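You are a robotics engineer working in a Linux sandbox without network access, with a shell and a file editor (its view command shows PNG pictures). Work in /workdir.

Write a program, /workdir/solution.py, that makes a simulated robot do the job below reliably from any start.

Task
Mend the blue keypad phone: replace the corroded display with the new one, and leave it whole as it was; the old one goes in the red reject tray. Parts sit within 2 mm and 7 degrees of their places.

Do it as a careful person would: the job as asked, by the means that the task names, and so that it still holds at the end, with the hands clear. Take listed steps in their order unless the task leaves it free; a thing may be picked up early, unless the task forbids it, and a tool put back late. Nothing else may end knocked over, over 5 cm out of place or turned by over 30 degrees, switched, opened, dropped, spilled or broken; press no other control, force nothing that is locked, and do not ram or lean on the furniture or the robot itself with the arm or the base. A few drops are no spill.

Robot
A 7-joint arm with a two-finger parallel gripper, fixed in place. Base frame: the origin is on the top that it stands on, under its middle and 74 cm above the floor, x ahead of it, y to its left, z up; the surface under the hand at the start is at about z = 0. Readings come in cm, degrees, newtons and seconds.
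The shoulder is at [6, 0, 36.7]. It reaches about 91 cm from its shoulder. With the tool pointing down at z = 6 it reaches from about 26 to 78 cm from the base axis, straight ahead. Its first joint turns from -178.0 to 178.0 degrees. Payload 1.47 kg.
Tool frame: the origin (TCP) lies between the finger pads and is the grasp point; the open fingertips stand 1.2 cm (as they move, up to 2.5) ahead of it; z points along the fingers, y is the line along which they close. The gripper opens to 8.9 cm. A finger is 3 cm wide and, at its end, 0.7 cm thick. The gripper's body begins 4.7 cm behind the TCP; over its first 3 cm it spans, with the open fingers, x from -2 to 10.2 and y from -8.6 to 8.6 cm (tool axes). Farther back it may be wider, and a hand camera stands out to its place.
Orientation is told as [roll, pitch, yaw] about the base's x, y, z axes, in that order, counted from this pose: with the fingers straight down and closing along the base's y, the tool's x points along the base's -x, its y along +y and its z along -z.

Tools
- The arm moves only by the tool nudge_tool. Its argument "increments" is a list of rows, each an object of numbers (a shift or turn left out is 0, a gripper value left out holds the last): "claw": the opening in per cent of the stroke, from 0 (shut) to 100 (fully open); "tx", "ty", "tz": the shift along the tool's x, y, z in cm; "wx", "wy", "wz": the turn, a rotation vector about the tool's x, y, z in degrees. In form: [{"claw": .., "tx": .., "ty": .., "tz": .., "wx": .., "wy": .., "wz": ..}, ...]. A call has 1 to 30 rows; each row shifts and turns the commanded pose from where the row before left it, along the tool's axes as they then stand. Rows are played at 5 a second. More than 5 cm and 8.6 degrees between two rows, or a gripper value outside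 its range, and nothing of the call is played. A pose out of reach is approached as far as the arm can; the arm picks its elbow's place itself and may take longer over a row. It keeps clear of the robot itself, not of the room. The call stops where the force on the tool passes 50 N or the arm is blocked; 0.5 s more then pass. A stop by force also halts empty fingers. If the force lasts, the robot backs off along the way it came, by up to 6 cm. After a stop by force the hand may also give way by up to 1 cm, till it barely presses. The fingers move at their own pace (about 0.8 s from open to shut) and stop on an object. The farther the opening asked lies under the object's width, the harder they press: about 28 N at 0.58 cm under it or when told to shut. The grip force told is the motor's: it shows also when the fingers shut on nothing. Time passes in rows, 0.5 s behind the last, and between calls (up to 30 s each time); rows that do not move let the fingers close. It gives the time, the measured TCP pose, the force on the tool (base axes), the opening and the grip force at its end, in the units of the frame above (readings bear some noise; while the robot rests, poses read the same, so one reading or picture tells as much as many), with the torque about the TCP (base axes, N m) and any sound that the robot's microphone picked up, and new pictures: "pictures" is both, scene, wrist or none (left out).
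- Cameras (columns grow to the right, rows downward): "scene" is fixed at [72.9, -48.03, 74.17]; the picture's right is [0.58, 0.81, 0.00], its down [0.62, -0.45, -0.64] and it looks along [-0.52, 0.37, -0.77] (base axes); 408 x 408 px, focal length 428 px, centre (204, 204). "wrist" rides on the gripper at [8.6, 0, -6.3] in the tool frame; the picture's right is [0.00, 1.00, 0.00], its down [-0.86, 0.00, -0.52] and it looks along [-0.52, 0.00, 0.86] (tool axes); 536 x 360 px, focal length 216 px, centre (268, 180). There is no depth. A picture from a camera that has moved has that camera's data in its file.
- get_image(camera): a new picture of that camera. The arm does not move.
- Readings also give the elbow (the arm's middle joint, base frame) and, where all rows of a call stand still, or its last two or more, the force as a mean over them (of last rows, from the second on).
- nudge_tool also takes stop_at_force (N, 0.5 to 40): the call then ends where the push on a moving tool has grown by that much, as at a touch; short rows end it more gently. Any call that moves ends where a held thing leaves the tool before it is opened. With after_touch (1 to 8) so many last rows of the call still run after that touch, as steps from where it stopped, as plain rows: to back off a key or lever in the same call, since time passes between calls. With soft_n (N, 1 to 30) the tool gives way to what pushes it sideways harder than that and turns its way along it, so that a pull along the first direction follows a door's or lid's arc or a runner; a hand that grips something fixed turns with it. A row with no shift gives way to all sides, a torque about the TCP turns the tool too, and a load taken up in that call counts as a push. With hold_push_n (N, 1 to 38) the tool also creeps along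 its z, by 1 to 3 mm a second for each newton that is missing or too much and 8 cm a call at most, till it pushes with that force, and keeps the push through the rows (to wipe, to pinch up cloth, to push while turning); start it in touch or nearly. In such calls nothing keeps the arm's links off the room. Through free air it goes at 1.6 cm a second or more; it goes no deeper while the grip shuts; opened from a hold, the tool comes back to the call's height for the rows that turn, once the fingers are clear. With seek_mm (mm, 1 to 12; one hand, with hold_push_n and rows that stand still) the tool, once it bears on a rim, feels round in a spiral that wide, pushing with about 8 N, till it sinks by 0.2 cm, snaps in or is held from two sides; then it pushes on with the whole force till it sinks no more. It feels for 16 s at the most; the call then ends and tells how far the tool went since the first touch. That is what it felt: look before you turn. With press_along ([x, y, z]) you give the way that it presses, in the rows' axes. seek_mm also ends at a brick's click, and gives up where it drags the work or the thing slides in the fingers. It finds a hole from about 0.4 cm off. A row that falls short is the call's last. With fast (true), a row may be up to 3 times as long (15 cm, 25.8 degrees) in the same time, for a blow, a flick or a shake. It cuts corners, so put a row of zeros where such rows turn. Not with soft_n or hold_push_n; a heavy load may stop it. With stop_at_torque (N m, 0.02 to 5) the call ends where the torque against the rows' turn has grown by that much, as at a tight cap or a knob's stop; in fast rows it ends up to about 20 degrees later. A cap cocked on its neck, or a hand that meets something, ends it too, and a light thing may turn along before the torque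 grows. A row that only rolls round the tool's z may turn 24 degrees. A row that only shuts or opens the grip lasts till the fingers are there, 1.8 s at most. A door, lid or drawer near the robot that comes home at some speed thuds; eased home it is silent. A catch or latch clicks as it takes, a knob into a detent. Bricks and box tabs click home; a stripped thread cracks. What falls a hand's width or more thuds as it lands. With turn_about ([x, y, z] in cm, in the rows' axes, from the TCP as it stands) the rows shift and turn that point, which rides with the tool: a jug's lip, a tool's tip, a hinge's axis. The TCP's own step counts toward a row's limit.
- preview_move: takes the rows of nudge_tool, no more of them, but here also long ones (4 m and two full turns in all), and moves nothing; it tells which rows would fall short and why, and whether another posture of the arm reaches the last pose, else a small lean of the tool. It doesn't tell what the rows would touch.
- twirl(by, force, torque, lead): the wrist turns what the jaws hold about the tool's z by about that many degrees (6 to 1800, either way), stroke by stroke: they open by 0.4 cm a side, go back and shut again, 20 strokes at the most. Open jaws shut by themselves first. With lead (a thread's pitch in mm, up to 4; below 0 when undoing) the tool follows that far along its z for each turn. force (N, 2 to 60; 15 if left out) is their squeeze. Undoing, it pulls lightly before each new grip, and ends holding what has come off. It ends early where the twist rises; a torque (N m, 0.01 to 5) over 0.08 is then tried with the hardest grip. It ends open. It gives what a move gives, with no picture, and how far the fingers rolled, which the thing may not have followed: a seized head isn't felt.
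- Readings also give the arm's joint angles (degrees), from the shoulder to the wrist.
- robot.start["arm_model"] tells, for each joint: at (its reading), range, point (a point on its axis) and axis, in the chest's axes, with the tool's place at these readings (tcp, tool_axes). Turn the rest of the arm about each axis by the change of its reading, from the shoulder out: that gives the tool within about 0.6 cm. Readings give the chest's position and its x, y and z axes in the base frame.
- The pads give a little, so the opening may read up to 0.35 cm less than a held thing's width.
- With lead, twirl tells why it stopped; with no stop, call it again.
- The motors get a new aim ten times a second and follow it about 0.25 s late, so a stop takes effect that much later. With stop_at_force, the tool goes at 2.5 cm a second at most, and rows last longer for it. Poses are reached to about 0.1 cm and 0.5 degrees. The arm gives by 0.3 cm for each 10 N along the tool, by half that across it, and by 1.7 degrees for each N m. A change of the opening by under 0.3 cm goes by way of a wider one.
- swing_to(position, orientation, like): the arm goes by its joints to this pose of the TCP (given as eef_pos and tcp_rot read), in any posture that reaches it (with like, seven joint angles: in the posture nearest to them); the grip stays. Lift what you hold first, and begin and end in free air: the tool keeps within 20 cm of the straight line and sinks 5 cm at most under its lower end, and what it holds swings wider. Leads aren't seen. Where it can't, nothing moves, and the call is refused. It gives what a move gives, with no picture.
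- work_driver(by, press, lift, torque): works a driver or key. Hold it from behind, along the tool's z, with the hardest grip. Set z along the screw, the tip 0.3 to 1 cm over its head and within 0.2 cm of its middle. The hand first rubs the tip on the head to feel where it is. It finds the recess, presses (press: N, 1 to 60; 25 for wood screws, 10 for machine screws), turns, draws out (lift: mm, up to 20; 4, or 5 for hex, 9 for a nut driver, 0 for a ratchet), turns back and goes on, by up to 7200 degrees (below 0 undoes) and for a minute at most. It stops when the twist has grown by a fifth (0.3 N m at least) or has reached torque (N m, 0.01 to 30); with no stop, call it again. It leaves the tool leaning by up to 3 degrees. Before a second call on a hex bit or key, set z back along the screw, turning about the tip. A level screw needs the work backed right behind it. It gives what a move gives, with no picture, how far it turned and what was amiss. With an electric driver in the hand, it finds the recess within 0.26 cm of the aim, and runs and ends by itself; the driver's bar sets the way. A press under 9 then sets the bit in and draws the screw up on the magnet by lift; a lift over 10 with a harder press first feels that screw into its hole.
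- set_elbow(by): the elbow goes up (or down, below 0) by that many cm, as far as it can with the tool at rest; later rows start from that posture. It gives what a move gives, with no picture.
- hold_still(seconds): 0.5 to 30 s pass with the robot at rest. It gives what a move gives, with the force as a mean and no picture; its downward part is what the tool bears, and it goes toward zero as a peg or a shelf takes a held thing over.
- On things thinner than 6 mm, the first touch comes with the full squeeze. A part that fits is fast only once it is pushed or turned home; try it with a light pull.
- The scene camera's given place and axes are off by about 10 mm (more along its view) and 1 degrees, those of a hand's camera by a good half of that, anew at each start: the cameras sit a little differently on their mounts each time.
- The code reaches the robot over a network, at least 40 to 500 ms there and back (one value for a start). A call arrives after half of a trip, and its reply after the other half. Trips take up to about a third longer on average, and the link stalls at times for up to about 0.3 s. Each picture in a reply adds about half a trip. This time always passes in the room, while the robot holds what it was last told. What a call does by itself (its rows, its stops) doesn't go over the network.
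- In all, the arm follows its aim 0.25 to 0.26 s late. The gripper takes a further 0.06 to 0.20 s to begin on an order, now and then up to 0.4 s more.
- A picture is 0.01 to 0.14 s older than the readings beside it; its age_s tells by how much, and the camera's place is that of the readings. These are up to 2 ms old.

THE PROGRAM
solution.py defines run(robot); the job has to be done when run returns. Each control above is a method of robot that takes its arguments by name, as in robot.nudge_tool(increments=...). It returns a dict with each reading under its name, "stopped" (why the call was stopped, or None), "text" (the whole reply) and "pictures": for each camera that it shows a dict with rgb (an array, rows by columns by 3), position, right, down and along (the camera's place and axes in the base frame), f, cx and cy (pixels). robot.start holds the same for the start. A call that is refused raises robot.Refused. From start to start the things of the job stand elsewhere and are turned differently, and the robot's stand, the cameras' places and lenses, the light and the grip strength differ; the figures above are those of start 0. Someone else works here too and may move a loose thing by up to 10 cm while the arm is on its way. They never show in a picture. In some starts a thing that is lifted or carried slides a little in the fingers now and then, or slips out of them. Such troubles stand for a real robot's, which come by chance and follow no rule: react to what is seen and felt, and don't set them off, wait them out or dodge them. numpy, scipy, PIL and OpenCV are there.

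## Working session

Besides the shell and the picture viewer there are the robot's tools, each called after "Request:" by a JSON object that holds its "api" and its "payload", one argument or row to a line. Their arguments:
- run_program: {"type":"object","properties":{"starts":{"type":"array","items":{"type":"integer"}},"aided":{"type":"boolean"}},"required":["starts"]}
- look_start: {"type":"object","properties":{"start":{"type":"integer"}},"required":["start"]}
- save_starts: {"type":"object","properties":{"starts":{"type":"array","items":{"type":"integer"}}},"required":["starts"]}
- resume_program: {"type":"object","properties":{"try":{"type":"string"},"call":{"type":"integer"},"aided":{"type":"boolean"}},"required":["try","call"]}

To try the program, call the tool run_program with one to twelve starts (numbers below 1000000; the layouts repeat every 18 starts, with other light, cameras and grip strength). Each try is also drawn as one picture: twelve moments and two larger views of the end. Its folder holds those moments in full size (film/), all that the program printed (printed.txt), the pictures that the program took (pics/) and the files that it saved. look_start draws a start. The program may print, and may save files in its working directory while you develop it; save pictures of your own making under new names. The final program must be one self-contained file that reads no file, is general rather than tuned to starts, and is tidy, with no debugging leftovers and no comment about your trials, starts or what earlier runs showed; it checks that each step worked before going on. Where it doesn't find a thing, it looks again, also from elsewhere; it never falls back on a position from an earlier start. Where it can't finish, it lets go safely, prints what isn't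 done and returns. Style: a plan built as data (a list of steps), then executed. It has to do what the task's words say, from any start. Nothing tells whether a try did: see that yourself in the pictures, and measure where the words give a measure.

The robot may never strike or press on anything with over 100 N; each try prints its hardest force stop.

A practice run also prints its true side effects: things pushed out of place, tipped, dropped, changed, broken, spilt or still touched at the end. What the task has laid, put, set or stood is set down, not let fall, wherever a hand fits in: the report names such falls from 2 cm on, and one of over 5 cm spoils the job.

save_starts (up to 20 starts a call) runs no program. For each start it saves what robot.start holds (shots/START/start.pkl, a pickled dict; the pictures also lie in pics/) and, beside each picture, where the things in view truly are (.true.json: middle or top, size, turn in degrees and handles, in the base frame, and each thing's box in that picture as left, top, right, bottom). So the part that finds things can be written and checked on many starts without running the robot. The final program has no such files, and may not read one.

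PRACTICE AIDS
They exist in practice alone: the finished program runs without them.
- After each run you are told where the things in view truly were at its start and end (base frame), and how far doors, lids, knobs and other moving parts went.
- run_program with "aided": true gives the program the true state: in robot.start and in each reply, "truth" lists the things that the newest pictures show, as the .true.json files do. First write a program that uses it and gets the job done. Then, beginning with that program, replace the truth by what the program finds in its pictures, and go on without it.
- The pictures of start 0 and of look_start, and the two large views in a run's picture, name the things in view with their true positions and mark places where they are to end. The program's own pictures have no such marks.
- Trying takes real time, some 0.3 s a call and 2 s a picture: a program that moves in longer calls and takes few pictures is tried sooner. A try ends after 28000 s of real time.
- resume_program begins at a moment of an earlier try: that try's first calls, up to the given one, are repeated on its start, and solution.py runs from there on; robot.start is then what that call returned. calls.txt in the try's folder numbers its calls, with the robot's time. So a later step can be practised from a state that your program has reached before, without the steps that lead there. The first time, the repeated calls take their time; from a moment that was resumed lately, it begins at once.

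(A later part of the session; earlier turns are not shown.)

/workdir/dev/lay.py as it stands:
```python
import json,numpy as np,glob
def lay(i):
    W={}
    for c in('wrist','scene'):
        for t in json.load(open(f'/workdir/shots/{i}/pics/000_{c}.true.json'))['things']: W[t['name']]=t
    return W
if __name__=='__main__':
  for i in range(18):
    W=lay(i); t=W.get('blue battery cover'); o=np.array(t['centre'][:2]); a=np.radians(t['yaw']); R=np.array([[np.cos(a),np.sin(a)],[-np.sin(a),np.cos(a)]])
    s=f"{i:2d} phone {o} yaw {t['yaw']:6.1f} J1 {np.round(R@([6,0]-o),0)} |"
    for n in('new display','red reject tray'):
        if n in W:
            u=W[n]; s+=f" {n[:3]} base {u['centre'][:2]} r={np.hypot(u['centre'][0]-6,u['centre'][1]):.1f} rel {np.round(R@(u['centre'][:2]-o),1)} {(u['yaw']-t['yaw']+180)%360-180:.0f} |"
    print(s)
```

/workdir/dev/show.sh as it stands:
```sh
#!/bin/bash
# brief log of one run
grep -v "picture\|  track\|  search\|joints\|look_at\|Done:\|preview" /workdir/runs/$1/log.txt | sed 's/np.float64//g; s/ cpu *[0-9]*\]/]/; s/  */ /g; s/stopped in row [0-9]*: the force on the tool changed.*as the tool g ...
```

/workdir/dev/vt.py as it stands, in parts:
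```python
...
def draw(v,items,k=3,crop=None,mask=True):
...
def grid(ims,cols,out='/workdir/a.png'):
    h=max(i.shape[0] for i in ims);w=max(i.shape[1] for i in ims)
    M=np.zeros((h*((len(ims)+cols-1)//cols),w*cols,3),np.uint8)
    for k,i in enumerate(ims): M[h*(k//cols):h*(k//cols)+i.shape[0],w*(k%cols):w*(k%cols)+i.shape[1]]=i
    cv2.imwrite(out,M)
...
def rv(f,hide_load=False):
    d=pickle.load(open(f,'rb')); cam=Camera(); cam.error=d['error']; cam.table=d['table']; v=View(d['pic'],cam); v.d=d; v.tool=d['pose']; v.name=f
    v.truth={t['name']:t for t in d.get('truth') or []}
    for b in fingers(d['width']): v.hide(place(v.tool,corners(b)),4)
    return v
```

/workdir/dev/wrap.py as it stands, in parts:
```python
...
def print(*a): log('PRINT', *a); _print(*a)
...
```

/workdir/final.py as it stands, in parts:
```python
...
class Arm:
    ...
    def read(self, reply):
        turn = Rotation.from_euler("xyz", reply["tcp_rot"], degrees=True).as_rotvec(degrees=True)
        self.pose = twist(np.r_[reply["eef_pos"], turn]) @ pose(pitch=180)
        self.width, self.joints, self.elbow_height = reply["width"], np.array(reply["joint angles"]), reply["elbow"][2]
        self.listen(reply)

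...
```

```bash
cd /workdir && dev/show.sh 061_start162 200 | head -215; ls runs/061_start162 | head -30
```

```text
[ 32 c 19] calibrate 5 [ 0.51 0.53 0.52 0. -0.28 -0.15] phone [ 35.02 -10.02 0. ] -179.66328620161158 q [(1.08), (0.99), (0.92), (0.85), (0.94)] dir [(0.842), (0.978)] [ 0.08 -0.21 5.25]
[ 48 c 28] noted new display (19.17 0.41 1.27 yaw 17.4 tilt 0.0) TRUE (19.19 0.40 1.30 yaw 16.7 tilt 0)
[ 68 c 41] noted reject tray (-18.52 -5.49 0.00 yaw -7.2 tilt 0.0) TRUE (-18.55 -5.38 0.00 yaw -7.3 tilt 0)
[ 74 c 42] choose battery cover OnTable ((5.6, 0.1, 0, 0.0, False, 0, 0, False, 0.0), 6.6, 'psi 19', 'OnTable')
[ 82 c 48] noted battery cover (0.08 0.03 3.30 yaw -0.1 tilt 0.0) TRUE (-0.02 0.02 3.30 yaw -0.3 tilt 0)
[ 86 c 50] feel False F 2.5 miss [0. 0.07 0.13] None
[ 87 c 51] reach_in False [-0.03 -0.09 -0.03 -0.1 0.3 -0.12]
[ 87 c 52] close_up [-0.06 -0.01 -0. -0. -0.02 -0.04] vs seen False in tool [-0.05 -0.1 -2.32 0.1 0.28 -0.16] w 6.59
[ 89 c 53] opening 5.0 5.64
[ 91 c 54] EVENT None ['heard: pop']
[ 96 c 57] carried to (16.50 -10.50 0.00 yaw -0.0 tilt 0.0) at (16.48 -10.49 3.00 yaw -0.0 tilt 0.1)
[ 99 c 58] feel True F 2.5 miss [-0.06 0.01 0.05] (16.44 -10.50 0.05 yaw -0.0 tilt 0.1)
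[ 102 c 61] noted battery cover (16.45 -10.50 0.00 yaw 0.2 tilt 0.0) TRUE (16.32 -10.48 0.00 yaw -0.3 tilt 0)
[ 102 c 61] choose inner housing OnTable ((5.4, 0.4, 0, 0.0, False, 0, 0, False, 0.0), 6.4, 'psi 19', 'OnTable')
[ 106 c 64] noted inner housing (0.00 0.07 1.90 yaw 0.1 tilt 0.0) TRUE (-0.02 0.02 1.90 yaw -0.3 tilt 0)
[ 110 c 66] feel False F 2.5 miss [0.03 0.06 0.14] None
[ 111 c 67] reach_in False [ 0.08 -0.06 0.01 -0.1 -0.3 -0.21]
[ 111 c 68] close_up [ 0.02 -0.07 0.01 -0. 0.03 -0.06] vs seen False in tool [-0.05 -0.12 -2.61 0.1 -0.27 -0.27] w 6.4
[ 114 c 69] opening 4.800000000000001 5.4
[ 116 c 70] EVENT None ['heard: pop']
[ 125 c 75] carried to (-39.00 -10.50 0.00 yaw -70.0 tilt 0.0) at (-38.96 -10.52 3.13 yaw -70.1 tilt 0.4)
[ 128 c 76] feel True F 2.5 miss [0.11 0.07 0.07] (-38.89 -10.43 0.07 yaw -70.0 tilt 0.1)
[ 131 c 79] noted inner housing (-38.86 -10.40 0.00 yaw -69.9 tilt 0.0) TRUE (-38.88 -10.46 0.00 yaw -70.3 tilt 0)
[ 133 c 80] choose circuit board OnBattery ((4.5, -0.35, 0, 0.0, False, 0, 0, False, 0.0), 5.5, 'psi 19', 'OnBattery')
[ 138 c 84] noted circuit board (0.04 0.04 2.50 yaw -0.0 tilt 0.0) TRUE (0.08 0.01 2.50 yaw -0.3 tilt 0)
[ 143 c 86] feel False F 2.5 miss [-0.04 0. 0.11] None
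[ 144 c 87] reach_in False [-0.07 -0.01 0.02 -0.1 0. -0.3 ]
[ 144 c 88] close_up [ 0.02 -0.02 0.01 0.01 0.06 0.01] vs seen False in tool [ 0.09 -0.03 -1.99 0.11 0.06 -0.29] w 5.55
[ 147 c 89] opening 3.9 4.53
[ 156 c 94] carried to (-38.24 -12.09 2.00 yaw -69.9 tilt 0.0) at (-38.19 -12.07 3.49 yaw -69.7 tilt 0.1)
[ 159 c 95] feel True F 2.5 miss [-0.03 0.01 0.03] (-38.28 -12.08 2.03 yaw -69.7 tilt 0.1)
[ 162 c 98] noted circuit board (-38.25 -12.05 2.00 yaw -69.9 tilt 0.0) TRUE (-38.29 -12.16 2.00 yaw -70.3 tilt 0)
[ 165 c 99] choose corroded display InTray ((3.8, 0.15, 0, 0, False, 0, 0, False, 0.0), 4.8, 'psi 21', 'InTray')
[ 170 c103] noted corroded display (-2.98 0.06 2.00 yaw -0.1 tilt 0.0) TRUE (-3.02 0.03 2.00 yaw -0.3 tilt 0)
[ 174 c105] feel False F 2.5 miss [0.05 0.07 0.12] None
[ 178 c109] reach_in False [ 0.06 -0.06 -0.04 0.1 0.2 -0.16]
[ 178 c110] close_up [ 0.02 -0.04 0. 0. 0.02 0.06] vs seen False in tool [-0.06 -0.1 -2.62 -0.1 0.22 -0.1 ] w 4.83
[ 180 c111] opening 3.1999999999999997 3.8
[ 187 c115] carried to (-18.52 -5.49 0.78 yaw -7.2 tilt 10.0) at (-18.37 -5.52 3.45 yaw -6.7 tilt 10.0)
[ 187 c116] noted reject tray (-18.63 -5.25 0.00 yaw -7.2 tilt 0.0) TRUE (-18.55 -5.38 0.00 yaw -7.3 tilt 0)
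[ 190 c117] feel True F 2.5 miss [-0.07 -0.06 -0.02] (-18.60 -5.57 0.76 yaw -7.2 tilt 10.1)
[ 193 c120] noted corroded display (-18.88 -5.51 0.67 yaw -7.1 tilt 9.4) TRUE (-18.75 -5.57 0.40 yaw -7.3 tilt 0)
[ 193 c120] choose new display InPhone ((3.8, 0.15, 0, 0, False, 0, 0, False, 0.0), 4.8, 'psi 29', 'InPhone')
[ 201 c124] noted new display (19.12 0.40 1.27 yaw 17.6 tilt 0.0) TRUE (19.19 0.40 1.30 yaw 16.7 tilt 0)
[ 206 c126] feel False F 2.5 miss [0.01 0.05 0.15] None
[ 207 c127] reach_in False [ 0.01 -0.07 -0.01 0.3 0.2 -0.08]
[ 208 c128] opening 3.1999999999999997 3.82
[ 213 c131] EVENT stopped in row 7: the held thing left the tool []
[ 216 c133] PRINT Trying again: the part slipped out of the fingers.
[ 224 c139] noted new display (9.92 -0.19 0.68 yaw -7.3 tilt 16.1) TRUE (9.88 -0.14 0.00 yaw -8.3 tilt 14)
[ 230 c140] choose new display InPhone ((3.8, 0.15, 0, 0, False, 0, 0, False, 0.0), 4.8, 'psi 8', 'OnTable')
[ 232 c143] noted new display (9.90 -0.18 0.64 yaw -7.5 tilt 14.9) TRUE (9.88 -0.14 0.00 yaw -8.3 tilt 14)
[ 237 c145] feel False F 2.5 miss [-0.05 0. -0.35] None
[ 239 c146] opening 3.1999999999999997 3.81
[ 245 c149] carried to (4.50 -9.00 0.00 yaw -0.0 tilt 0.0) at (4.38 -9.08 3.09 yaw 0.1 tilt 0.4)
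[ 248 c150] feel True F 2.5 miss [0.11 0.03 0.23] (4.60 -8.98 0.23 yaw -0.1 tilt 0.4)
[ 251 c153] noted new display (4.57 -9.01 0.00 yaw 0.3 tilt 0.0) TRUE (4.53 -9.01 0.00 yaw -0.3 tilt 0)
[ 251 c153] choose new display InPhone ((3.8, 0.15, 0, 0, False, 0, 0, False, 0.0), 4.8, 'psi 30', 'InPhone')
[ 255 c156] noted new display (4.57 -8.99 0.00 yaw 0.3 tilt 0.0) TRUE (4.53 -9.01 0.00 yaw -0.3 tilt 0)
[ 259 c158] feel False F 2.5 miss [-0.04 0.03 0.16] None
[ 262 c161] reach_in False [-0.03 -0.02 -0.01 -0.3 0.1 -0.1 ]
[ 263 c162] opening 3.1999999999999997 3.79
[ 269 c165] carried to (-3.00 0.00 2.00 yaw -0.0 tilt 0.0) at (-2.95 0.06 3.33 yaw -0.1 tilt 0.2)
[ 269 c166] close_up [ 0.01 -0.01 0. 0. 0.02 0.31] vs seen [0.02 0.03 1.33 0.2 0.1 0.22] in tool [ 0.04 -0.01 -2.59 0. 0.02 0.31] w 3.79
[ 276 c171] lined [ 0.01 0.02 -0.06 -0.1 -0. -0.08]
[ 277 c172] sink True F 2.5 z 4.67
[ 277 c172] miss [0.06 0.09 0.08] [ 0.06 0.01 0.08 -0.1 -0.1 -0.08]
[ 279 c174] close_up [ 0.01 0.02 0. -0. 0.03 0.11] vs seen [ 0.02 0.04 0.79 -0.1 -0.08 -0.08] in tool [ 0.05 0.02 -2.59 -0. 0.04 0.42] w 3.79
[ 283 c177] lined [-0.02 0.01 0.08 -0.1 0.02 0.02]
[ 285 c178] sink True F 2.5 z 4.66
[ 285 c178] miss [0.05 0.08 0.07] [ 0.05 0.01 0.07 -0.1 -0.08 0.02]
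[ 286 c180] close_up [-0.03 -0.02 0. -0. 0.03 0.01] vs seen [-0.04 -0. 0.74 -0.1 -0.05 -0.07] in tool [ 0.02 0. -2.59 -0. 0.07 0.43] w 3.79
[ 289 c182] lined [-0. -0.03 -0.04 -0.1 0.05 0.03]
[ 291 c183] sink True F 2.5 z 4.74
[ 291 c183] miss [0.15 0.16 0.15] [ 0.13 -0.05 0.15 -0.1 -0.05 -0.07]
[ 292 c185] close_up [-0.01 0.01 0. -0. 0.03 -0.04] vs seen [ 0.11 -0.06 0.9 -0.1 -0.02 -0.01] in tool [ 0.01 0.01 -2.59 -0. 0.1 0.39] w 3.79
[ 298 c189] lined [-0.01 0.02 0.04 -0.1 0.08 -0.01]
[ 300 c190] sink True F 2.5 z 4.64
[ 300 c190] miss [0.02 0.06 0.05] [-0.02 -0. 0.05 -0.1 -0.02 -0.01]
[ 301 c192] close_up [ 0.02 -0.03 0. 0. 0.01 0.23] vs seen [ 0.02 -0.03 0. 0. 0.01 0.23] in tool [ 0.04 -0.01 -2.64 0.1 0.14 0.13] w 4.79
[ 301 c192] miss [0.05 0. 0. ] [ 0.02 -0.03 0. 0. 0.01 0.23]
[ 303 c194] noted new display (-3.00 0.02 2.00 yaw 0.4 tilt 0.0) TRUE (-3.02 0.03 2.00 yaw -0.3 tilt 0)
[ 305 c195] choose circuit board InPhone ((4.5, -0.35, 0, 0.0, False, 0, 0, False, 0.0), 5.5, 'psi 43', 'InPhone')
[ 310 c199] noted circuit board (-38.25 -12.08 2.00 yaw -69.8 tilt 0.0) TRUE (-38.29 -12.16 2.00 yaw -70.3 tilt 0)
[ 314 c201] feel False F 2.5 miss [0.03 0.12 0.2 ] None
[ 318 c205] reach_in False [-0.09 -0.07 0.05 0.1 -0.1 -0.2 ]
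[ 320 c206] opening 3.9 4.47
[ 329 c211] carried to (0.00 0.00 2.50 yaw -0.0 tilt 0.0) at (0.07 0.02 3.48 yaw -0.1 tilt 0.3)
[ 329 c212] close_up [-0.03 -0.01 -0. 0. -0.02 0.37] vs seen [-0.02 -0.01 0.97 0.29 -0.08 0.26] in tool [ 0.07 -0.01 -1.97 0. -0.02 0.37] w 4.47
[ 337 c218] lined [-0. 0. 0.06 -0.21 0.12 0.26]
[ 338 c219] sink True F 2.5 z 4.64
[ 338 c219] miss [0.05 0.18 0.16] [ 0.01 -0.02 0.16 -0.21 0.12 0.26]
[ 340 c221] close_up [ 0.02 0. 0. 0. -0.02 -0.01] vs seen [ 0.03 0.02 0.89 -0.2 0.1 0.25] in tool [ 0.09 -0.01 -1.97 0. -0.04 0.36] w 4.47
[ 343 c223] lined [ 0.01 0.02 0.02 -0.2 0.1 -0.25]
[ 345 c224] sink True F 2.5 z 4.48
[ 345 c224] miss [ 0.05 0.02 -0. ] [ 0.03 -0.01 -0. -0.2 0.1 -0.25]
[ 346 c226] close_up [ 0. 0.01 0.01 0. 0.05 -0.21] vs seen [ 0. 0.01 0.01 0. 0.05 -0.21] in tool [ 0.06 0.02 -1.95 0.21 -0.1 0.4 ] w 5.51
[ 346 c226] miss [0.03 0.01 0.01] [ 0. 0.01 0.01 0. 0.05 -0.21]
[ 349 c228] noted circuit board (0.07 0.03 2.50 yaw -0.3 tilt 0.0) TRUE (0.08 0.01 2.50 yaw -0.3 tilt 0)
[ 351 c229] choose inner housing InPhone ((5.4, 0.4, 0, 0.0, False, 0, 0, False, 0.0), 6.4, 'psi 46', 'InPhone')
[ 356 c233] noted inner housing (-38.88 -10.45 0.00 yaw -70.0 tilt 0.0) TRUE (-38.88 -10.46 0.00 yaw -70.3 tilt 0)
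[ 360 c235] feel False F 2.5 miss [ 0.04 -0.05 0.1 ] None
[ 361 c236] reach_in False [ 0.08 -0.02 0.01 0.1 0.1 0.05]
[ 362 c237] opening 4.800000000000001 5.41
[ 372 c242] carried to (0.00 0.00 1.90 yaw -0.0 tilt 0.0) at (-0.06 -0.01 3.74 yaw 0.2 tilt 0.1)
[ 372 c243] close_up [ 0.18 -0.06 -0. 0.01 0.02 -0.54] vs seen [ 0.1 -0.08 1.83 0.11 0.09 -0.38] in tool [ 0.1 -0.06 -2.62 0.01 0.02 -0.54] w 5.41
[ 378 c247] lined [ 0. -0.01 0.02 0.01 -0.41 0.12]
[ 380 c248] sink True F 2.5 z 4.99
[ 380 c248] miss [0.14 0.53 0.47] [ 0.13 0. 0.46 0.02 -0.61 0.12]
[ 382 c250] close_up [-0.01 -0.03 -0. 0. 0.02 -0.06] vs seen [-0.03 -0.02 1.62 0.02 -0.39 0.06] in tool [ 0.09 -0.09 -2.62 0.01 0.04 -0.6 ] w 5.41
[ 385 c252] lined [ 0.02 0.01 0.05 0.11 0.01 -0.04]
[ 387 c253] sink True F 2.5 z 5.05
[ 387 c253] miss [0.06 0.53 0.52] [ 0.05 -0.01 0.52 0.11 0.01 0.06]
[ 389 c255] close_up [ 0.01 -0.01 -0. 0. 0.02 0.01] vs seen [0.07 0.04 1.66 0.12 0.03 0.07] in tool [ 0.09 -0.1 -2.62 0.02 0.05 -0.59] w 5.41
[ 397 c261] lined [ 0.01 0.02 -0.03 -0.28 0.22 -0.42]
[ 400 c262] sink True F 2.5 z 5.04
[ 400 c262] miss [0.18 0.53 0.51] [ 0.12 0.05 0.51 -0.28 0.12 -0.53]
[ 402 c264] close_up [ 0. 0.02 -0. 0. 0.01 -0.03] vs seen [ 0.05 0.03 1.77 -0.28 0.23 -0.45] in tool [ 0.09 -0.08 -2.62 0.02 0.06 -0.62] w 5.41
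[ 404 c266] lined [0.06 0.04 0.16 0.12 0.04 0.05]
[ 407 c267] sink True F 2.5 z 5.03
[ 407 c267] miss [0.04 0.51 0.5 ] [ 0.01 -0.04 0.5 0.12 0.04 0.05]
[ 409 c269] close_up [-0.19 0.04 -0.17 -0.5 2.12 0.99] vs seen [-0.33 0.1 1.53 -0.28 2.26 1.04] in tool [-0.09 -0.04 -2.8 -0.47 2.19 0.37] w 5.41
[ 414 c273] lined [ 0.03 0.01 0.02 -0.27 -0.24 0.13]
[ 417 c274] sink True F 2.5 z 4.82
[ 417 c274] miss [0.1 0.14 0.12] [ 0.06 0.05 0.12 -0.37 -0.14 0.13]
[ 419 c275] sink True F 12 z 4.81
[ 420 c277] close_up [-0.01 0.04 0.01 0.01 -0. 0.1 ] vs seen [-0.01 0.04 0.01 0.01 -0. 0.1 ] in tool [-0.17 -0.04 -2.65 -0.39 2.43 0.42] w 6.46
[ 420 c277] miss [0.06 0.01 0.01] [-0.01 0.04 0.01 0.01 -0. 0.1 ]
[ 423 c279] noted inner housing (0.06 0.04 1.90 yaw 0.1 tilt 0.0) TRUE (-0.02 0.02 2.00 yaw -0.3 tilt 0)
[ 430 c282] feel True F 20 miss [-0.01 -0.02 0.13] None
[ 433 c283] feel True F 32 miss [-0.03 -0.06 0.1 ] None
[ 434 c284] pressed False
[ 435 c285] PRINT Trying again: the inner housing does not lie in its seat.
[ 437 c286] choose inner housing InPhone ((5.4, 0.4, 0, 0.0, False, 0, 0, False, 0.0), 6.4, 'psi 19', 'InPhone')
[ 438 c289] noted inner housing (-0.01 0.03 1.90 yaw -0.1 tilt 0.0) TRUE (-0.02 0.02 2.00 yaw -0.3 tilt 0)
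[ 442 c291] feel False F 2.5 miss [-0.01 -0.01 0.07] None
[ 444 c292] reach_in False [-0. -0.01 0.02 0.1 0.4 0.17]
[ 446 c293] opening 4.800000000000001 5.4
[ 450 c296] carried to (0.00 0.00 1.90 yaw -0.0 tilt 0.0) at (0.01 -0.05 3.73 yaw -0.2 tilt 0.3)
[ 450 c297] close_up [-0.04 -0. 0.01 0.01 -0.01 -0.22] vs seen [-0.05 -0.06 1.83 0.32 0.06 -0.46] in tool [-0.04 -0. -2.6 0.01 -0.01 -0.22] w 5.4
[ 453 c299] lined [ 0. -0.01 -0.04 -0.49 0.26 -0.06]
[ 456 c300] sink True F 2.5 z 4.56
[ 456 c300] miss [0.03 0.09 0.05] [ 0. 0.01 0.05 -0.39 0.26 0.04]
[ 457 c301] sink True F 12 z 4.53
[ 458 c303] close_up [0.01 0.03 0.02 0.01 0.01 0.14] vs seen [0.01 0.03 0.02 0.01 0.01 0.14] in tool [-0.03 0.03 -2.37 0.4 -0.27 -0.02] w 6.37
[ 458 c303] miss [0.05 0.02 0.02] [0.01 0.03 0.02 0.01 0.01 0.14]
[ 461 c305] noted inner housing (0.06 0.00 1.90 yaw 0.0 tilt 0.0) TRUE (-0.02 0.02 2.00 yaw -0.3 tilt 0)
[ 468 c308] feel True F 20 miss [0.06 0.01 0.15] None
[ 471 c309] feel True F 32 miss [0.03 0.01 0.12] None
[ 472 c310] pressed False
[ 472 c311] PRINT Trying again: the inner housing does not lie in its seat.
[ 474 c312] choose inner housing InPhone ((5.4, 0.4, 0, 0.0, False, 0, 0, False, 0.0), 6.4, 'psi 19', 'InPhone')
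[ 476 c315] noted inner housing (0.01 0.04 1.90 yaw 0.1 tilt 0.0) TRUE (-0.02 0.02 2.00 yaw -0.3 tilt 0)
[ 480 c317] feel False F 2.5 miss [-0.01 -0.01 0.14] None
[ 482 c319] reach_in False [-0.02 0.01 0.02 0.1 -0.1 0.07]
[ 484 c320] opening 4.800000000000001 5.41
[ 488 c323] carried to (0.00 0.00 1.90 yaw -0.0 tilt 0.0) at (0.05 -0.08 3.79 yaw 0.1 tilt 0.4)
[ 488 c324] close_up [-0.04 0.01 0.01 0.01 0.01 0.18] vs seen [-0.01 -0.07 1.9 -0.09 -0.42 0.25] in tool [-0.02 0.01 -2.6 0.01 0.01 0.18] w 5.41
[ 493 c328] lined [-0.02 0.02 -0.02 0.11 0.08 -0.25]
[ 496 c329] sink True F 2.5 z 4.52
[ 496 c329] miss [0.06 0.03 0.02] [-0.04 -0.01 0.02 0.11 0.08 -0.25]
[ 498 c330] sink True F 12 z 4.50
[ 499 c332] close_up [-0.01 0.01 0.02 0.01 -0. -0.36] vs seen [-0.01 0.01 0.02 0.01 -0. -0.36] in tool [-0. 0.02 -2.36 -0.09 -0.07 0.07] w 6.38
[ 499 c332] miss [0.06 0.02 0.02] [-0.01 0.01 0.02 0.01 -0. -0.36]
[ 501 c334] noted inner housing (0.03 0.04 1.90 yaw -0.2 tilt 0.0) TRUE (-0.02 0.02 2.00 yaw -0.3 tilt 0)
[ 508 c337] feel True F 20 miss [ 0.07 -0.08 0.09] None
[ 511 c338] feel True F 32 miss [ 0.06 -0.1 0.09] None
[ 512 c339] pressed False
[ 513 c340] PRINT Trying again: the inner housing does not lie in its seat.
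[ 515 c341] choose inner housing InPhone ((5.4, 0.4, 0, 0.0, False, 0, 0, False, 0.0), 6.4, 'psi 19', 'InPhone')
[ 516 c344] noted inner housing (-0.00 0.04 1.90 yaw -0.1 tilt 0.0) TRUE (-0.02 0.02 2.00 yaw -0.3 tilt 0)
[ 520 c346] feel False F 2.5 miss [ 0.05 -0.06 0.08] None
[ 522 c347] reach_in False [0.04 0.05 0.01 0.2 0. 0.16]
[ 523 c348] opening 4.800000000000001 5.42
[ 527 c351] carried to (0.00 0.00 1.90 yaw -0.0 tilt 0.0) at (0.06 0.01 3.72 yaw 0.2 tilt 0.3)
[ 527 c352] close_up [0.01 0.01 0.01 0.01 0.01 0.36] vs seen [ 0.05 0.02 1.82 -0.28 0.08 0.52] in tool [-0.03 0.01 -2.61 0.01 0.01 0.36] w 5.42
[ 533 c356] lined [ 0. -0.01 -0.11 0.22 -0.02 0.02]
[ 536 c357] sink True F 2.5 z 4.51
[ 536 c357] miss [ 0.02 0.01 -0.01] [-0.01 0.01 -0.01 0.22 -0.02 0.02]
[ 537 c358] sink True F 12 z 4.50
[ 539 c360] close_up [-0.01 0.04 0.01 0.01 0.02 -0.11] vs seen [-0.01 0.04 0.01 0.01 0.02 -0.11] in tool [-0.04 0.06 -2.38 -0.19 0.04 0.23] w 6.42
[ 539 c360] miss [0.05 0.02 0.01] [-0.01 0.04 0.01 0.01 0.02 -0.11]
[ 541 c362] noted inner housing (0.03 0.05 1.90 yaw 0.1 tilt 0.0) TRUE (-0.02 0.02 2.00 yaw -0.3 tilt 0)
[ 548 c365] feel True F 20 miss [0.04 0.04 0.12] None
[ 551 c366] feel True F 32 miss [ 0.04 -0. 0.09] None
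[ 552 c367] pressed False
[ 553 c368] PRINT Trying again: the inner housing does not lie in its seat.
[ 555 c369] choose inner housing InPhone ((5.4, 0.4, 0, 0.0, False, 0, 0, False, 0.0), 6.4, 'psi 19', 'InPhone')
[ 556 c372] noted inner housing (-0.00 0.05 1.90 yaw -0.0 tilt 0.0) TRUE (-0.02 0.02 2.00 yaw -0.3 tilt 0)
[ 560 c374] feel False F 2.5 miss [-0.08 -0.01 0.1 ] None
[ 562 c375] reach_in False [-0.09 -0.01 0.02 -0.1 -0.2 0.2 ]
[ 563 c376] opening 4.800000000000001 5.39
[ 567 c379] carried to (0.00 0.00 1.90 yaw -0.0 tilt 0.0) at (0.04 -0.05 3.69 yaw 0.3 tilt 0.4)
[ 567 c380] close_up [ 0. -0. 0.01 0.01 0.03 0.16] vs seen [ 0.02 -0.06 1.8 -0.29 -0.3 0.43] in tool [ 0.1 -0. -2.6 0.01 0.03 0.16] w 5.39
[ 571 c383] lined [-0.02 0.02 -0.04 0.31 0. -0.07]
[ 574 c384] sink True F 2.5 z 4.55
[ 574 c384] miss [0.05 0.06 0.04] [-0.05 -0. 0.04 0.31 0. -0.07]
[ 576 c385] sink True F 12 z 4.51
[ 577 c387] close_up [-0.01 0.04 0.01 0.01 0.02 -0.07] vs seen [-0.01 0.04 0.01 0.01 0.02 -0.07] in tool [ 0.09 0.04 -2.39 -0.19 0.05 0.16] w 6.39
[ 577 c387] miss [0.05 0.02 0.01] [-0.01 0.04 0.01 0.01 0.02 -0.07]
[ 580 c389] noted inner housing (0.03 0.04 1.90 yaw -0.1 tilt 0.0) TRUE (-0.02 0.02 2.00 yaw -0.3 tilt 0)
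[ 586 c392] feel True F 20 miss [0.02 0.03 0.09] None
[ 589 c393] feel True F 32 miss [0.02 0.03 0.09] None
[ 590 c394] pressed False
[ 591 c395] PRINT Trying again: the inner housing does not lie in its seat.
[ 592 c396] choose inner housing InPhone ((5.4, 0.4, 0, 0.0, False, 0, 0, False, 0.0), 6.4, 'psi 19', 'InPhone')
[ 594 c399] noted inner housing (-0.04 0.01 1.90 yaw -0.0 tilt 0.0) TRUE (-0.02 0.02 2.00 yaw -0.3 tilt 0)
[ 599 c401] feel False F 2.5 miss [-0.06 0.1 0.13] None
[ 602 c405] reach_in False [-0.05 -0.09 -0.06 0.2 0. 0.23]
[ 604 c406] opening 4.800000000000001 5.4
[ 608 c409] carried to (0.00 0.00 1.90 yaw -0.0 tilt 0.0) at (0.01 -0.01 3.72 yaw 0.3 tilt 0.3)
[ 608 c410] close_up [ 0.06 -0.01 0.18 -0.3 0.26 0.48] vs seen [ 0.06 -0.02 1.99 -0.59 0.33 0.74] in tool [ 0.12 -0.01 -2.51 -0.3 0.26 0.48] w 5.4
[ 614 c414] lined [-0.02 -0.01 0.04 0.21 0.13 0.04]
[ 617 c415] sink True F 2.5 z 4.50
[ 617 c415] miss [0.03 0.1 0.08] [-0.02 0.01 0.08 0.11 0.13 -0.06]
008.pkl
010.pkl
013.pkl
016.pkl
019.pkl
020.pkl
025.pkl
028.pkl
029.pkl
033.pkl
036.pkl
041.pkl
048.pkl
052.pkl
061.pkl
064.pkl
068.pkl
079.pkl
084.pkl
088.pkl
098.pkl
103.pkl
110.pkl
116.pkl
120.pkl
124.pkl
136.pkl
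139.pkl
143.pkl
153.pkl
```

```bash
cd /workdir && cat dev/wrap.py; cat dev/vt.py
```

```text
# ======== DEV HARNESS
import pickle, time, traceback, functools
np.set_printoptions(precision=2, suppress=True, linewidth=200)
_LOG = open('log.txt', 'w'); _T0 = time.process_time(); _S = dict(t=0, n=0, W={}, m=None, depth=0)
_print = print
def log(*a): _print('[%5.0f c%3d cpu%4.0f]' % (_S['t'], _S['n'], time.process_time() - _T0), *a, file=_LOG, flush=True)
def print(*a): log('PRINT', *a); _print(*a)
NAMES = {id(COVER): 'blue battery cover', id(HOUSING): 'grey inner housing', id(BOARD): 'red circuit board', id(OLD_DISPLAY): 'corroded display',
         id(NEW_DISPLAY): 'new display', id(TRAY): 'red reject tray', id(LEAFLET): 'leaflet', id(PHONE): 'phone fascia'}
def PF(F):
    m = _S['m']; P = m.bench.phone.frame if m and m.bench.phone.frame is not None else np.eye(4)
    G = inverse(P) @ F; return '(%.2f %.2f %.2f yaw %.1f tilt %.1f)' % (*G[:3, 3], heading(G), tilt(G))
def TR(shape):
    t = _S['W'].get(NAMES.get(id(shape)))
    return '' if not t else 'TRUE ' + PF(pose(*t['centre'][:2], t['foot_top_z'][0], yaw=t['yaw']))[:-9] + 'tilt %s)' % t['tilt']
class Spy:
    def __init__(s, r): s.r = r; s.start = r.start; s.Refused = r.Refused
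    def __getattr__(s, name):
        def call(**k):
            if name == 'nudge_tool' and 'inject' in globals(): 
                o = inject(s, k)
                if o: return o
            j0, e0 = (_S['m'].arm.joints, _S['m'].arm.elbow_height) if _S['m'] else (0, 0)
            try: o = getattr(s.r, name)(**k)
            except s.r.Refused as e: log('      REFUSED', name, e); raise
            _S['n'] += name != 'preview_move'; _S['t'] = o.get('t', _S['t'])
            for t in o.get('truth') or []: _S['W'][t['name']] = t
            extra = [x for x in o['text'].split('\n') if x.startswith(('heard', 'the '))]
            if name == 'preview_move':
                if 'would fall short' in o: log('      preview', len(k['increments']), o['would fall short'][:110])
            elif name == 'nudge_tool':
                if extra or (o['stopped'] and 'changed by' not in o['stopped']): log('      EVENT', o['stopped'], extra)
            elif name == 'set_elbow': log('      ELBOW', j0.round(), e0, '->', np.array(o['joint angles']).round(), o['elbow'], extra or '', offset(_S['m'].arm.pose, pose(*o['eef_pos']))[:3])
            elif name == 'swing_to': log('      swing', np.array(k['like']).round(), np.array(o['joint angles']).round(), extra or '')
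            elif name == 'get_image':
                m = _S['m']; log('      picture', k['camera'], extra or '')
                pickle.dump(dict(pic=o['pictures'][k['camera']], truth=o.get('truth'), pose=m.arm.pose, width=m.arm.width, error=m.arm.wrist.error, table=m.arm.wrist.table,
                                 things={t.name: t.frame for t in m.bench.things}, load=m.load and (m.load.part.name, m.load.held)), open('%03d.pkl' % _S['n'], 'wb'))
            return o
        return call
def _wrap(owner, name, after=None, before=None):
    f = getattr(owner, name) if owner else globals()[name]
    @functools.wraps(f)
    def g(*a, **k):
        if before: before(*a, **k)
        _S['depth'] += name in ('search', 'calibrate')
        try: r = f(*a, **k)
        finally: _S['depth'] -= name in ('search', 'calibrate')
        if after: after(r, *a, **k)
        return r
    setattr(owner, name, g) if owner else globals().__setitem__(name, g)
_wrap(None, 'track', lambda r, sh, st, v, sp: _S['depth'] or log('    track', NAMES.get(id(sh)), len(v), 'q %.2f' % r[1], PF(r[0]), 'from', PF(st), TR(sh)))
_wrap(None, 'search', lambda r, sh, *a: log('    search', NAMES.get(id(sh)), ' '.join('%.2f %s' % (q, PF(F)) for F, q in r), TR(sh)))
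_wrap(None, 'calibrate', lambda r, v, p: log('    calibrate', len(v), offset(np.eye(4), v[0].camera.error), 'phone', r[:3, 3], heading(r), 'q', [round(quality(PHONE, r, [x]), 2) for x in v],
      'dir', [round(quality(COVER, r @ pose(z=3.3, yaw=y), v[1:]), 3) for y in (0, 180)], v[0].camera.table))
_wrap(Mender, 'choose', lambda r, m, part, t: log('  choose', part.name, type(t).__name__, r and (tuple(r[0].grip), r[0].opening, 'psi %.0f' % polar(part.frame @ r[0].frame)[5], type(r[2]).__name__)))
_wrap(Mender, 'carry', lambda r, m, t: log('  carried to', PF(r), 'at', PF(m.arm.pose @ m.load.held)))
_wrap(Mender, 'look_at', lambda r, m, p, h, a=None: log('  look_at', PF(pose(*p)), h, r and (PF(m.arm.pose), 'psi %.0f' % polar(m.arm.pose)[5])))
_wrap(Mender, 'close_up', lambda r, m, p, e: log('  close_up', offset(e, r), 'vs seen', p.seat.seen is not None and offset(p.seat.seen, r), 'in tool', offset(m.arm.pose @ DOWN, r), 'w', m.arm.width))
_wrap(Mender, 'press_home', lambda r, m, p, w: log('  pressed', r))
_wrap(Mender, 'note', lambda r, m, t, f, v: log('    noted', t.name, PF(t.frame), TR(t.shape)))
_wrap(Mender, 'drive', lambda r, m, w: log('      joints', m.arm.joints.round()))
_wrap(InPhone, 'miss', lambda r, t, f: log('    miss', np.array(r), offset(t.part.seat.seen, f)))
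_wrap(Arm, 'line_up', lambda r, a, g, h: log('    lined', offset(g, a.pose @ h)))
_wrap(Arm, 'sink', lambda r, a, d, f=2.5: d > .31 and log('    sink', r, 'F', f, 'z %.2f' % a.pose[2, 3]))
_wrap(Arm, 'feel', lambda r, a, g, d, b, f=2.5: log('    feel', r, 'F', f, 'miss', (inverse(_S['m'].bench.phone.frame)[:3, :3] @ (a.pose[:3, 3] - g[:3, 3])), _S['m'].load and PF(a.pose @ _S['m'].load.held)))
_wrap(Mender, '__init__', None, lambda m, r: _S.__setitem__('m0', m))
_init = Mender.__init__
def _i(m, r): _init(m, r); _S['m'] = m
Mender.__init__ = _i
_run = run
def run(robot):
    try: _run(Spy(robot))
    except Exception: log(traceback.format_exc()); _print(traceback.format_exc()[-1500:])
    log('END')
_wrap(Arm, 'reach_in', lambda r, a, g: log('    reach_in', r, offset(g, a.pose)))
_wrap(Arm, 'set_opening', lambda r, a, w, p=0: abs(a.width - w) > .2 and log('    opening', w, a.width))
_wrap(Mender, 'shove', lambda r, m, p: log('  shove ended at', PF(m.arm.pose)), lambda m, p: log('  shove', PF(p.frame), [(PF(f), np.linalg.norm(s[-1][:3, 3])) for f, s in m.bench.slides(p)[:3]]))
import sys,glob,pickle,time; sys.path.insert(0,'/workdir/dev')
for f in ("p1","p2","p3","p4","p5"): exec(open(f'/workdir/src/{f}.py').read())
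np.set_printoptions(precision=2,suppress=True,linewidth=200)
def toolpose(l):
    T=np.eye(4); T[:3,:3]=Rotation.from_euler('xyz',l['tcp_rot'],degrees=True).as_matrix()@np.diag([-1.,1,-1]); T[:3,3]=l['eef_pos']; return T
def mkview(d,cam):
    v=View(d['pic'],cam); v.tool=toolpose(d['last']); v.truth={t['name']:t for t in d.get('truth') or []}
    for b in fingers(d['last']['width']): v.hide(place(v.tool,corners(b)),2)
    return v
def lv(f,cam):
    v=mkview(pickle.load(open(f,'rb')),cam); v.name=f; return v
def draw(v,items,k=3,crop=None,mask=True):
    im=cv2.resize(np.clip(v.rgb,0,255).astype(np.uint8)[...,::-1],None,fx=k,fy=k,interpolation=cv2.INTER_CUBIC)
    if mask:
        c,_=cv2.findContours(cv2.resize((v.open==0).astype(np.uint8),None,fx=k,fy=k),cv2.RETR_LIST,cv2.CHAIN_APPROX_SIMPLE); cv2.drawContours(im,c,-1,(255,0,255),1)
    for sh,T in items:
        i,px,n=visible_edges(sh,T,v)
        for p,nn in zip(px,n):
            t=nn[::-1]*[1,-1]*1.2
            cv2.line(im,tuple(np.round(((p-t)*k-.5)*16).astype(int)),tuple(np.round(((p+t)*k-.5)*16).astype(int)),(0,255,0),1,cv2.LINE_AA,4)
    if crop: im=im[crop[1]*k:crop[3]*k,crop[0]*k:crop[2]*k]
    return np.ascontiguousarray(im)
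def grid(ims,cols,out='/workdir/a.png'):
    h=max(i.shape[0] for i in ims);w=max(i.shape[1] for i in ims)
    M=np.zeros((h*((len(ims)+cols-1)//cols),w*cols,3),np.uint8)
    for k,i in enumerate(ims): M[h*(k//cols):h*(k//cols)+i.shape[0],w*(k%cols):w*(k%cols)+i.shape[1]]=i
    cv2.imwrite(out,M)
def old_calibrate(views,T,cam,free_phone=True):
    for v in views: v.own=track(PHONE,T,[v],(.6,.6,.5,1,1,2))[0]
    M=[measure_edges(PHONE,v.own,v,1.5) for v in views]
    for it in range(3):
        def err(x):
            E=cam.error@twist(x[:6]); P=T@pose(x[6],x[7],yaw=x[8]) if free_phone else T
            return np.concatenate([edge_errors(PHONE,P,v,m,v.given@E) for v,m in zip(views,M)])
        r=least_squares(err,np.zeros(9),loss='soft_l1',f_scale=.4); x=r.x
        cam.error=cam.error@twist(x[:6]); T=T@pose(x[6],x[7],yaw=x[8]) if free_phone else T
        M=[measure_edges(PHONE,T,v,1.5) for v in views]
    return T,np.median(np.abs(r.fun))

from lay import lay
def startviews(i):
    s=pickle.load(open(f'/workdir/shots/{i}/start.pkl','rb'))
    sc=View(s['pictures']['scene'],Camera()); wr=mkview(dict(pic=s['pictures']['wrist'],last=s),Camera())
    return s,sc,wr
def tpose(t,z=None):
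    return pose(t['centre'][0],t['centre'][1],t['foot_top_z'][0] if z is None else z,yaw=t['yaw'])
def err(T,F,sym=360):
    o=offset(T,F); h=(heading(F)-heading(T)+sym/2)%sym-sym/2
    return np.r_[place(inverse(T),F[None,:3,3])[0],h,tilt(F)]
def rv(f,hide_load=False):
    d=pickle.load(open(f,'rb')); cam=Camera(); cam.error=d['error']; cam.table=d['table']; v=View(d['pic'],cam); v.d=d; v.tool=d['pose']; v.name=f
    v.truth={t['name']:t for t in d.get('truth') or []}
    for b in fingers(d['width']): v.hide(place(v.tool,corners(b)),4)
    return v
```

```bash
cd /workdir/dev && ls ../runs/061_start162 | tr '\n' ' '; cat > /tmp/v.py <<'E'
exec(open('/workdir/dev/vt.py').read())
R='/workdir/runs/061_start162/'
ims=[]
for n in ('084','088','098','199','212','226','228','243'):
    v=rv(R+n+'.pkl'); 
    print(n,[(k,t['centre'],t['foot_top_z'],t['tilt']) for k,t in v.truth.items() if k in('round speaker','red circuit board') or 'speak' in k or 'keypad' in k])
    ims.append(draw(v,[],k=2,crop=(120,40,420,300),mask=False))
grid(ims,4)
E
python /tmp/v.py
```

```text
008.pkl 010.pkl 013.pkl 016.pkl 019.pkl 020.pkl 025.pkl 028.pkl 029.pkl 033.pkl 036.pkl 041.pkl 048.pkl 052.pkl 061.pkl 064.pkl 068.pkl 079.pkl 084.pkl 088.pkl 098.pkl 103.pkl 110.pkl 116.pkl 120.pkl 124.pkl 136.pkl 139.pkl 143.pkl 153.pkl 156.pkl 166.pkl 174.pkl 180.pkl 185.pkl 192.pkl 194.pkl 199.pkl 212.pkl 221.pkl 226.pkl 228.pkl 233.pkl 243.pkl 250.pkl 255.pkl 264.pkl 269.pkl 277.pkl 279.pkl 289.pkl 297.pkl 303.pkl 305.pkl 315.pkl 324.pkl 332.pkl 334.pkl 344.pkl 352.pkl 360.pkl 362.pkl 372.pkl 380.pkl 387.pkl 389.pkl 399.pkl 410.pkl 418.pkl 420.pkl 430.pkl 438.pkl 446.pkl 448.pkl 458.pkl 467.pkl 474.pkl 476.pkl 486.pkl 494.pkl 500.pkl 502.pkl 512.pkl 523.pkl 530.pkl 532.pkl 542.pkl 553.pkl 560.pkl 562.pkl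 572.pkl 580.pkl 587.pkl 589.pkl calls.txt film film.png log.txt pics printed.txt solution.py 084 [('red circuit board', [35.1, -10.0, 2.7], [2.5, 2.9], 0), ('round speaker', [31.2, -10.0, 2.9], [2.6, 3.1], 0)]
088 [('red circuit board', [35.1, -10.0, 2.7], [2.5, 2.9], 0), ('round speaker', [31.2, -10.0, 2.9], [2.6, 3.1], 0)]
098 [('red circuit board', [-3.2, -22.4, 2.2], [2.0, 2.4], 0), ('round speaker', [-4.5, -18.7, 2.4], [2.1, 2.6], 0)]
199 [('red circuit board', [-3.2, -22.4, 2.2], [2.0, 2.4], 0), ('round speaker', [-4.5, -18.7, 2.4], [2.1, 2.6], 0)]
212 [('red circuit board', [35.1, -10.0, 3.7], [3.4, 3.9], 0), ('round speaker', [31.2, -10.0, 3.8], [3.6, 4.1], 0)]
226 [('red circuit board', [35.1, -10.0, 2.7], [2.5, 2.9], 0), ('round speaker', [31.2, -10.0, 2.9], [2.6, 3.1], 0)]
228 [('red circuit board', [35.1, -10.0, 2.7], [2.5, 2.9], 0), ('round speaker', [31.2, -10.0, 2.9], [2.6, 3.1], 0)]
243 [('purple keypad-phone battery', [36.8, -10.0, 5.2], [4.8, 5.6], 2)]
```

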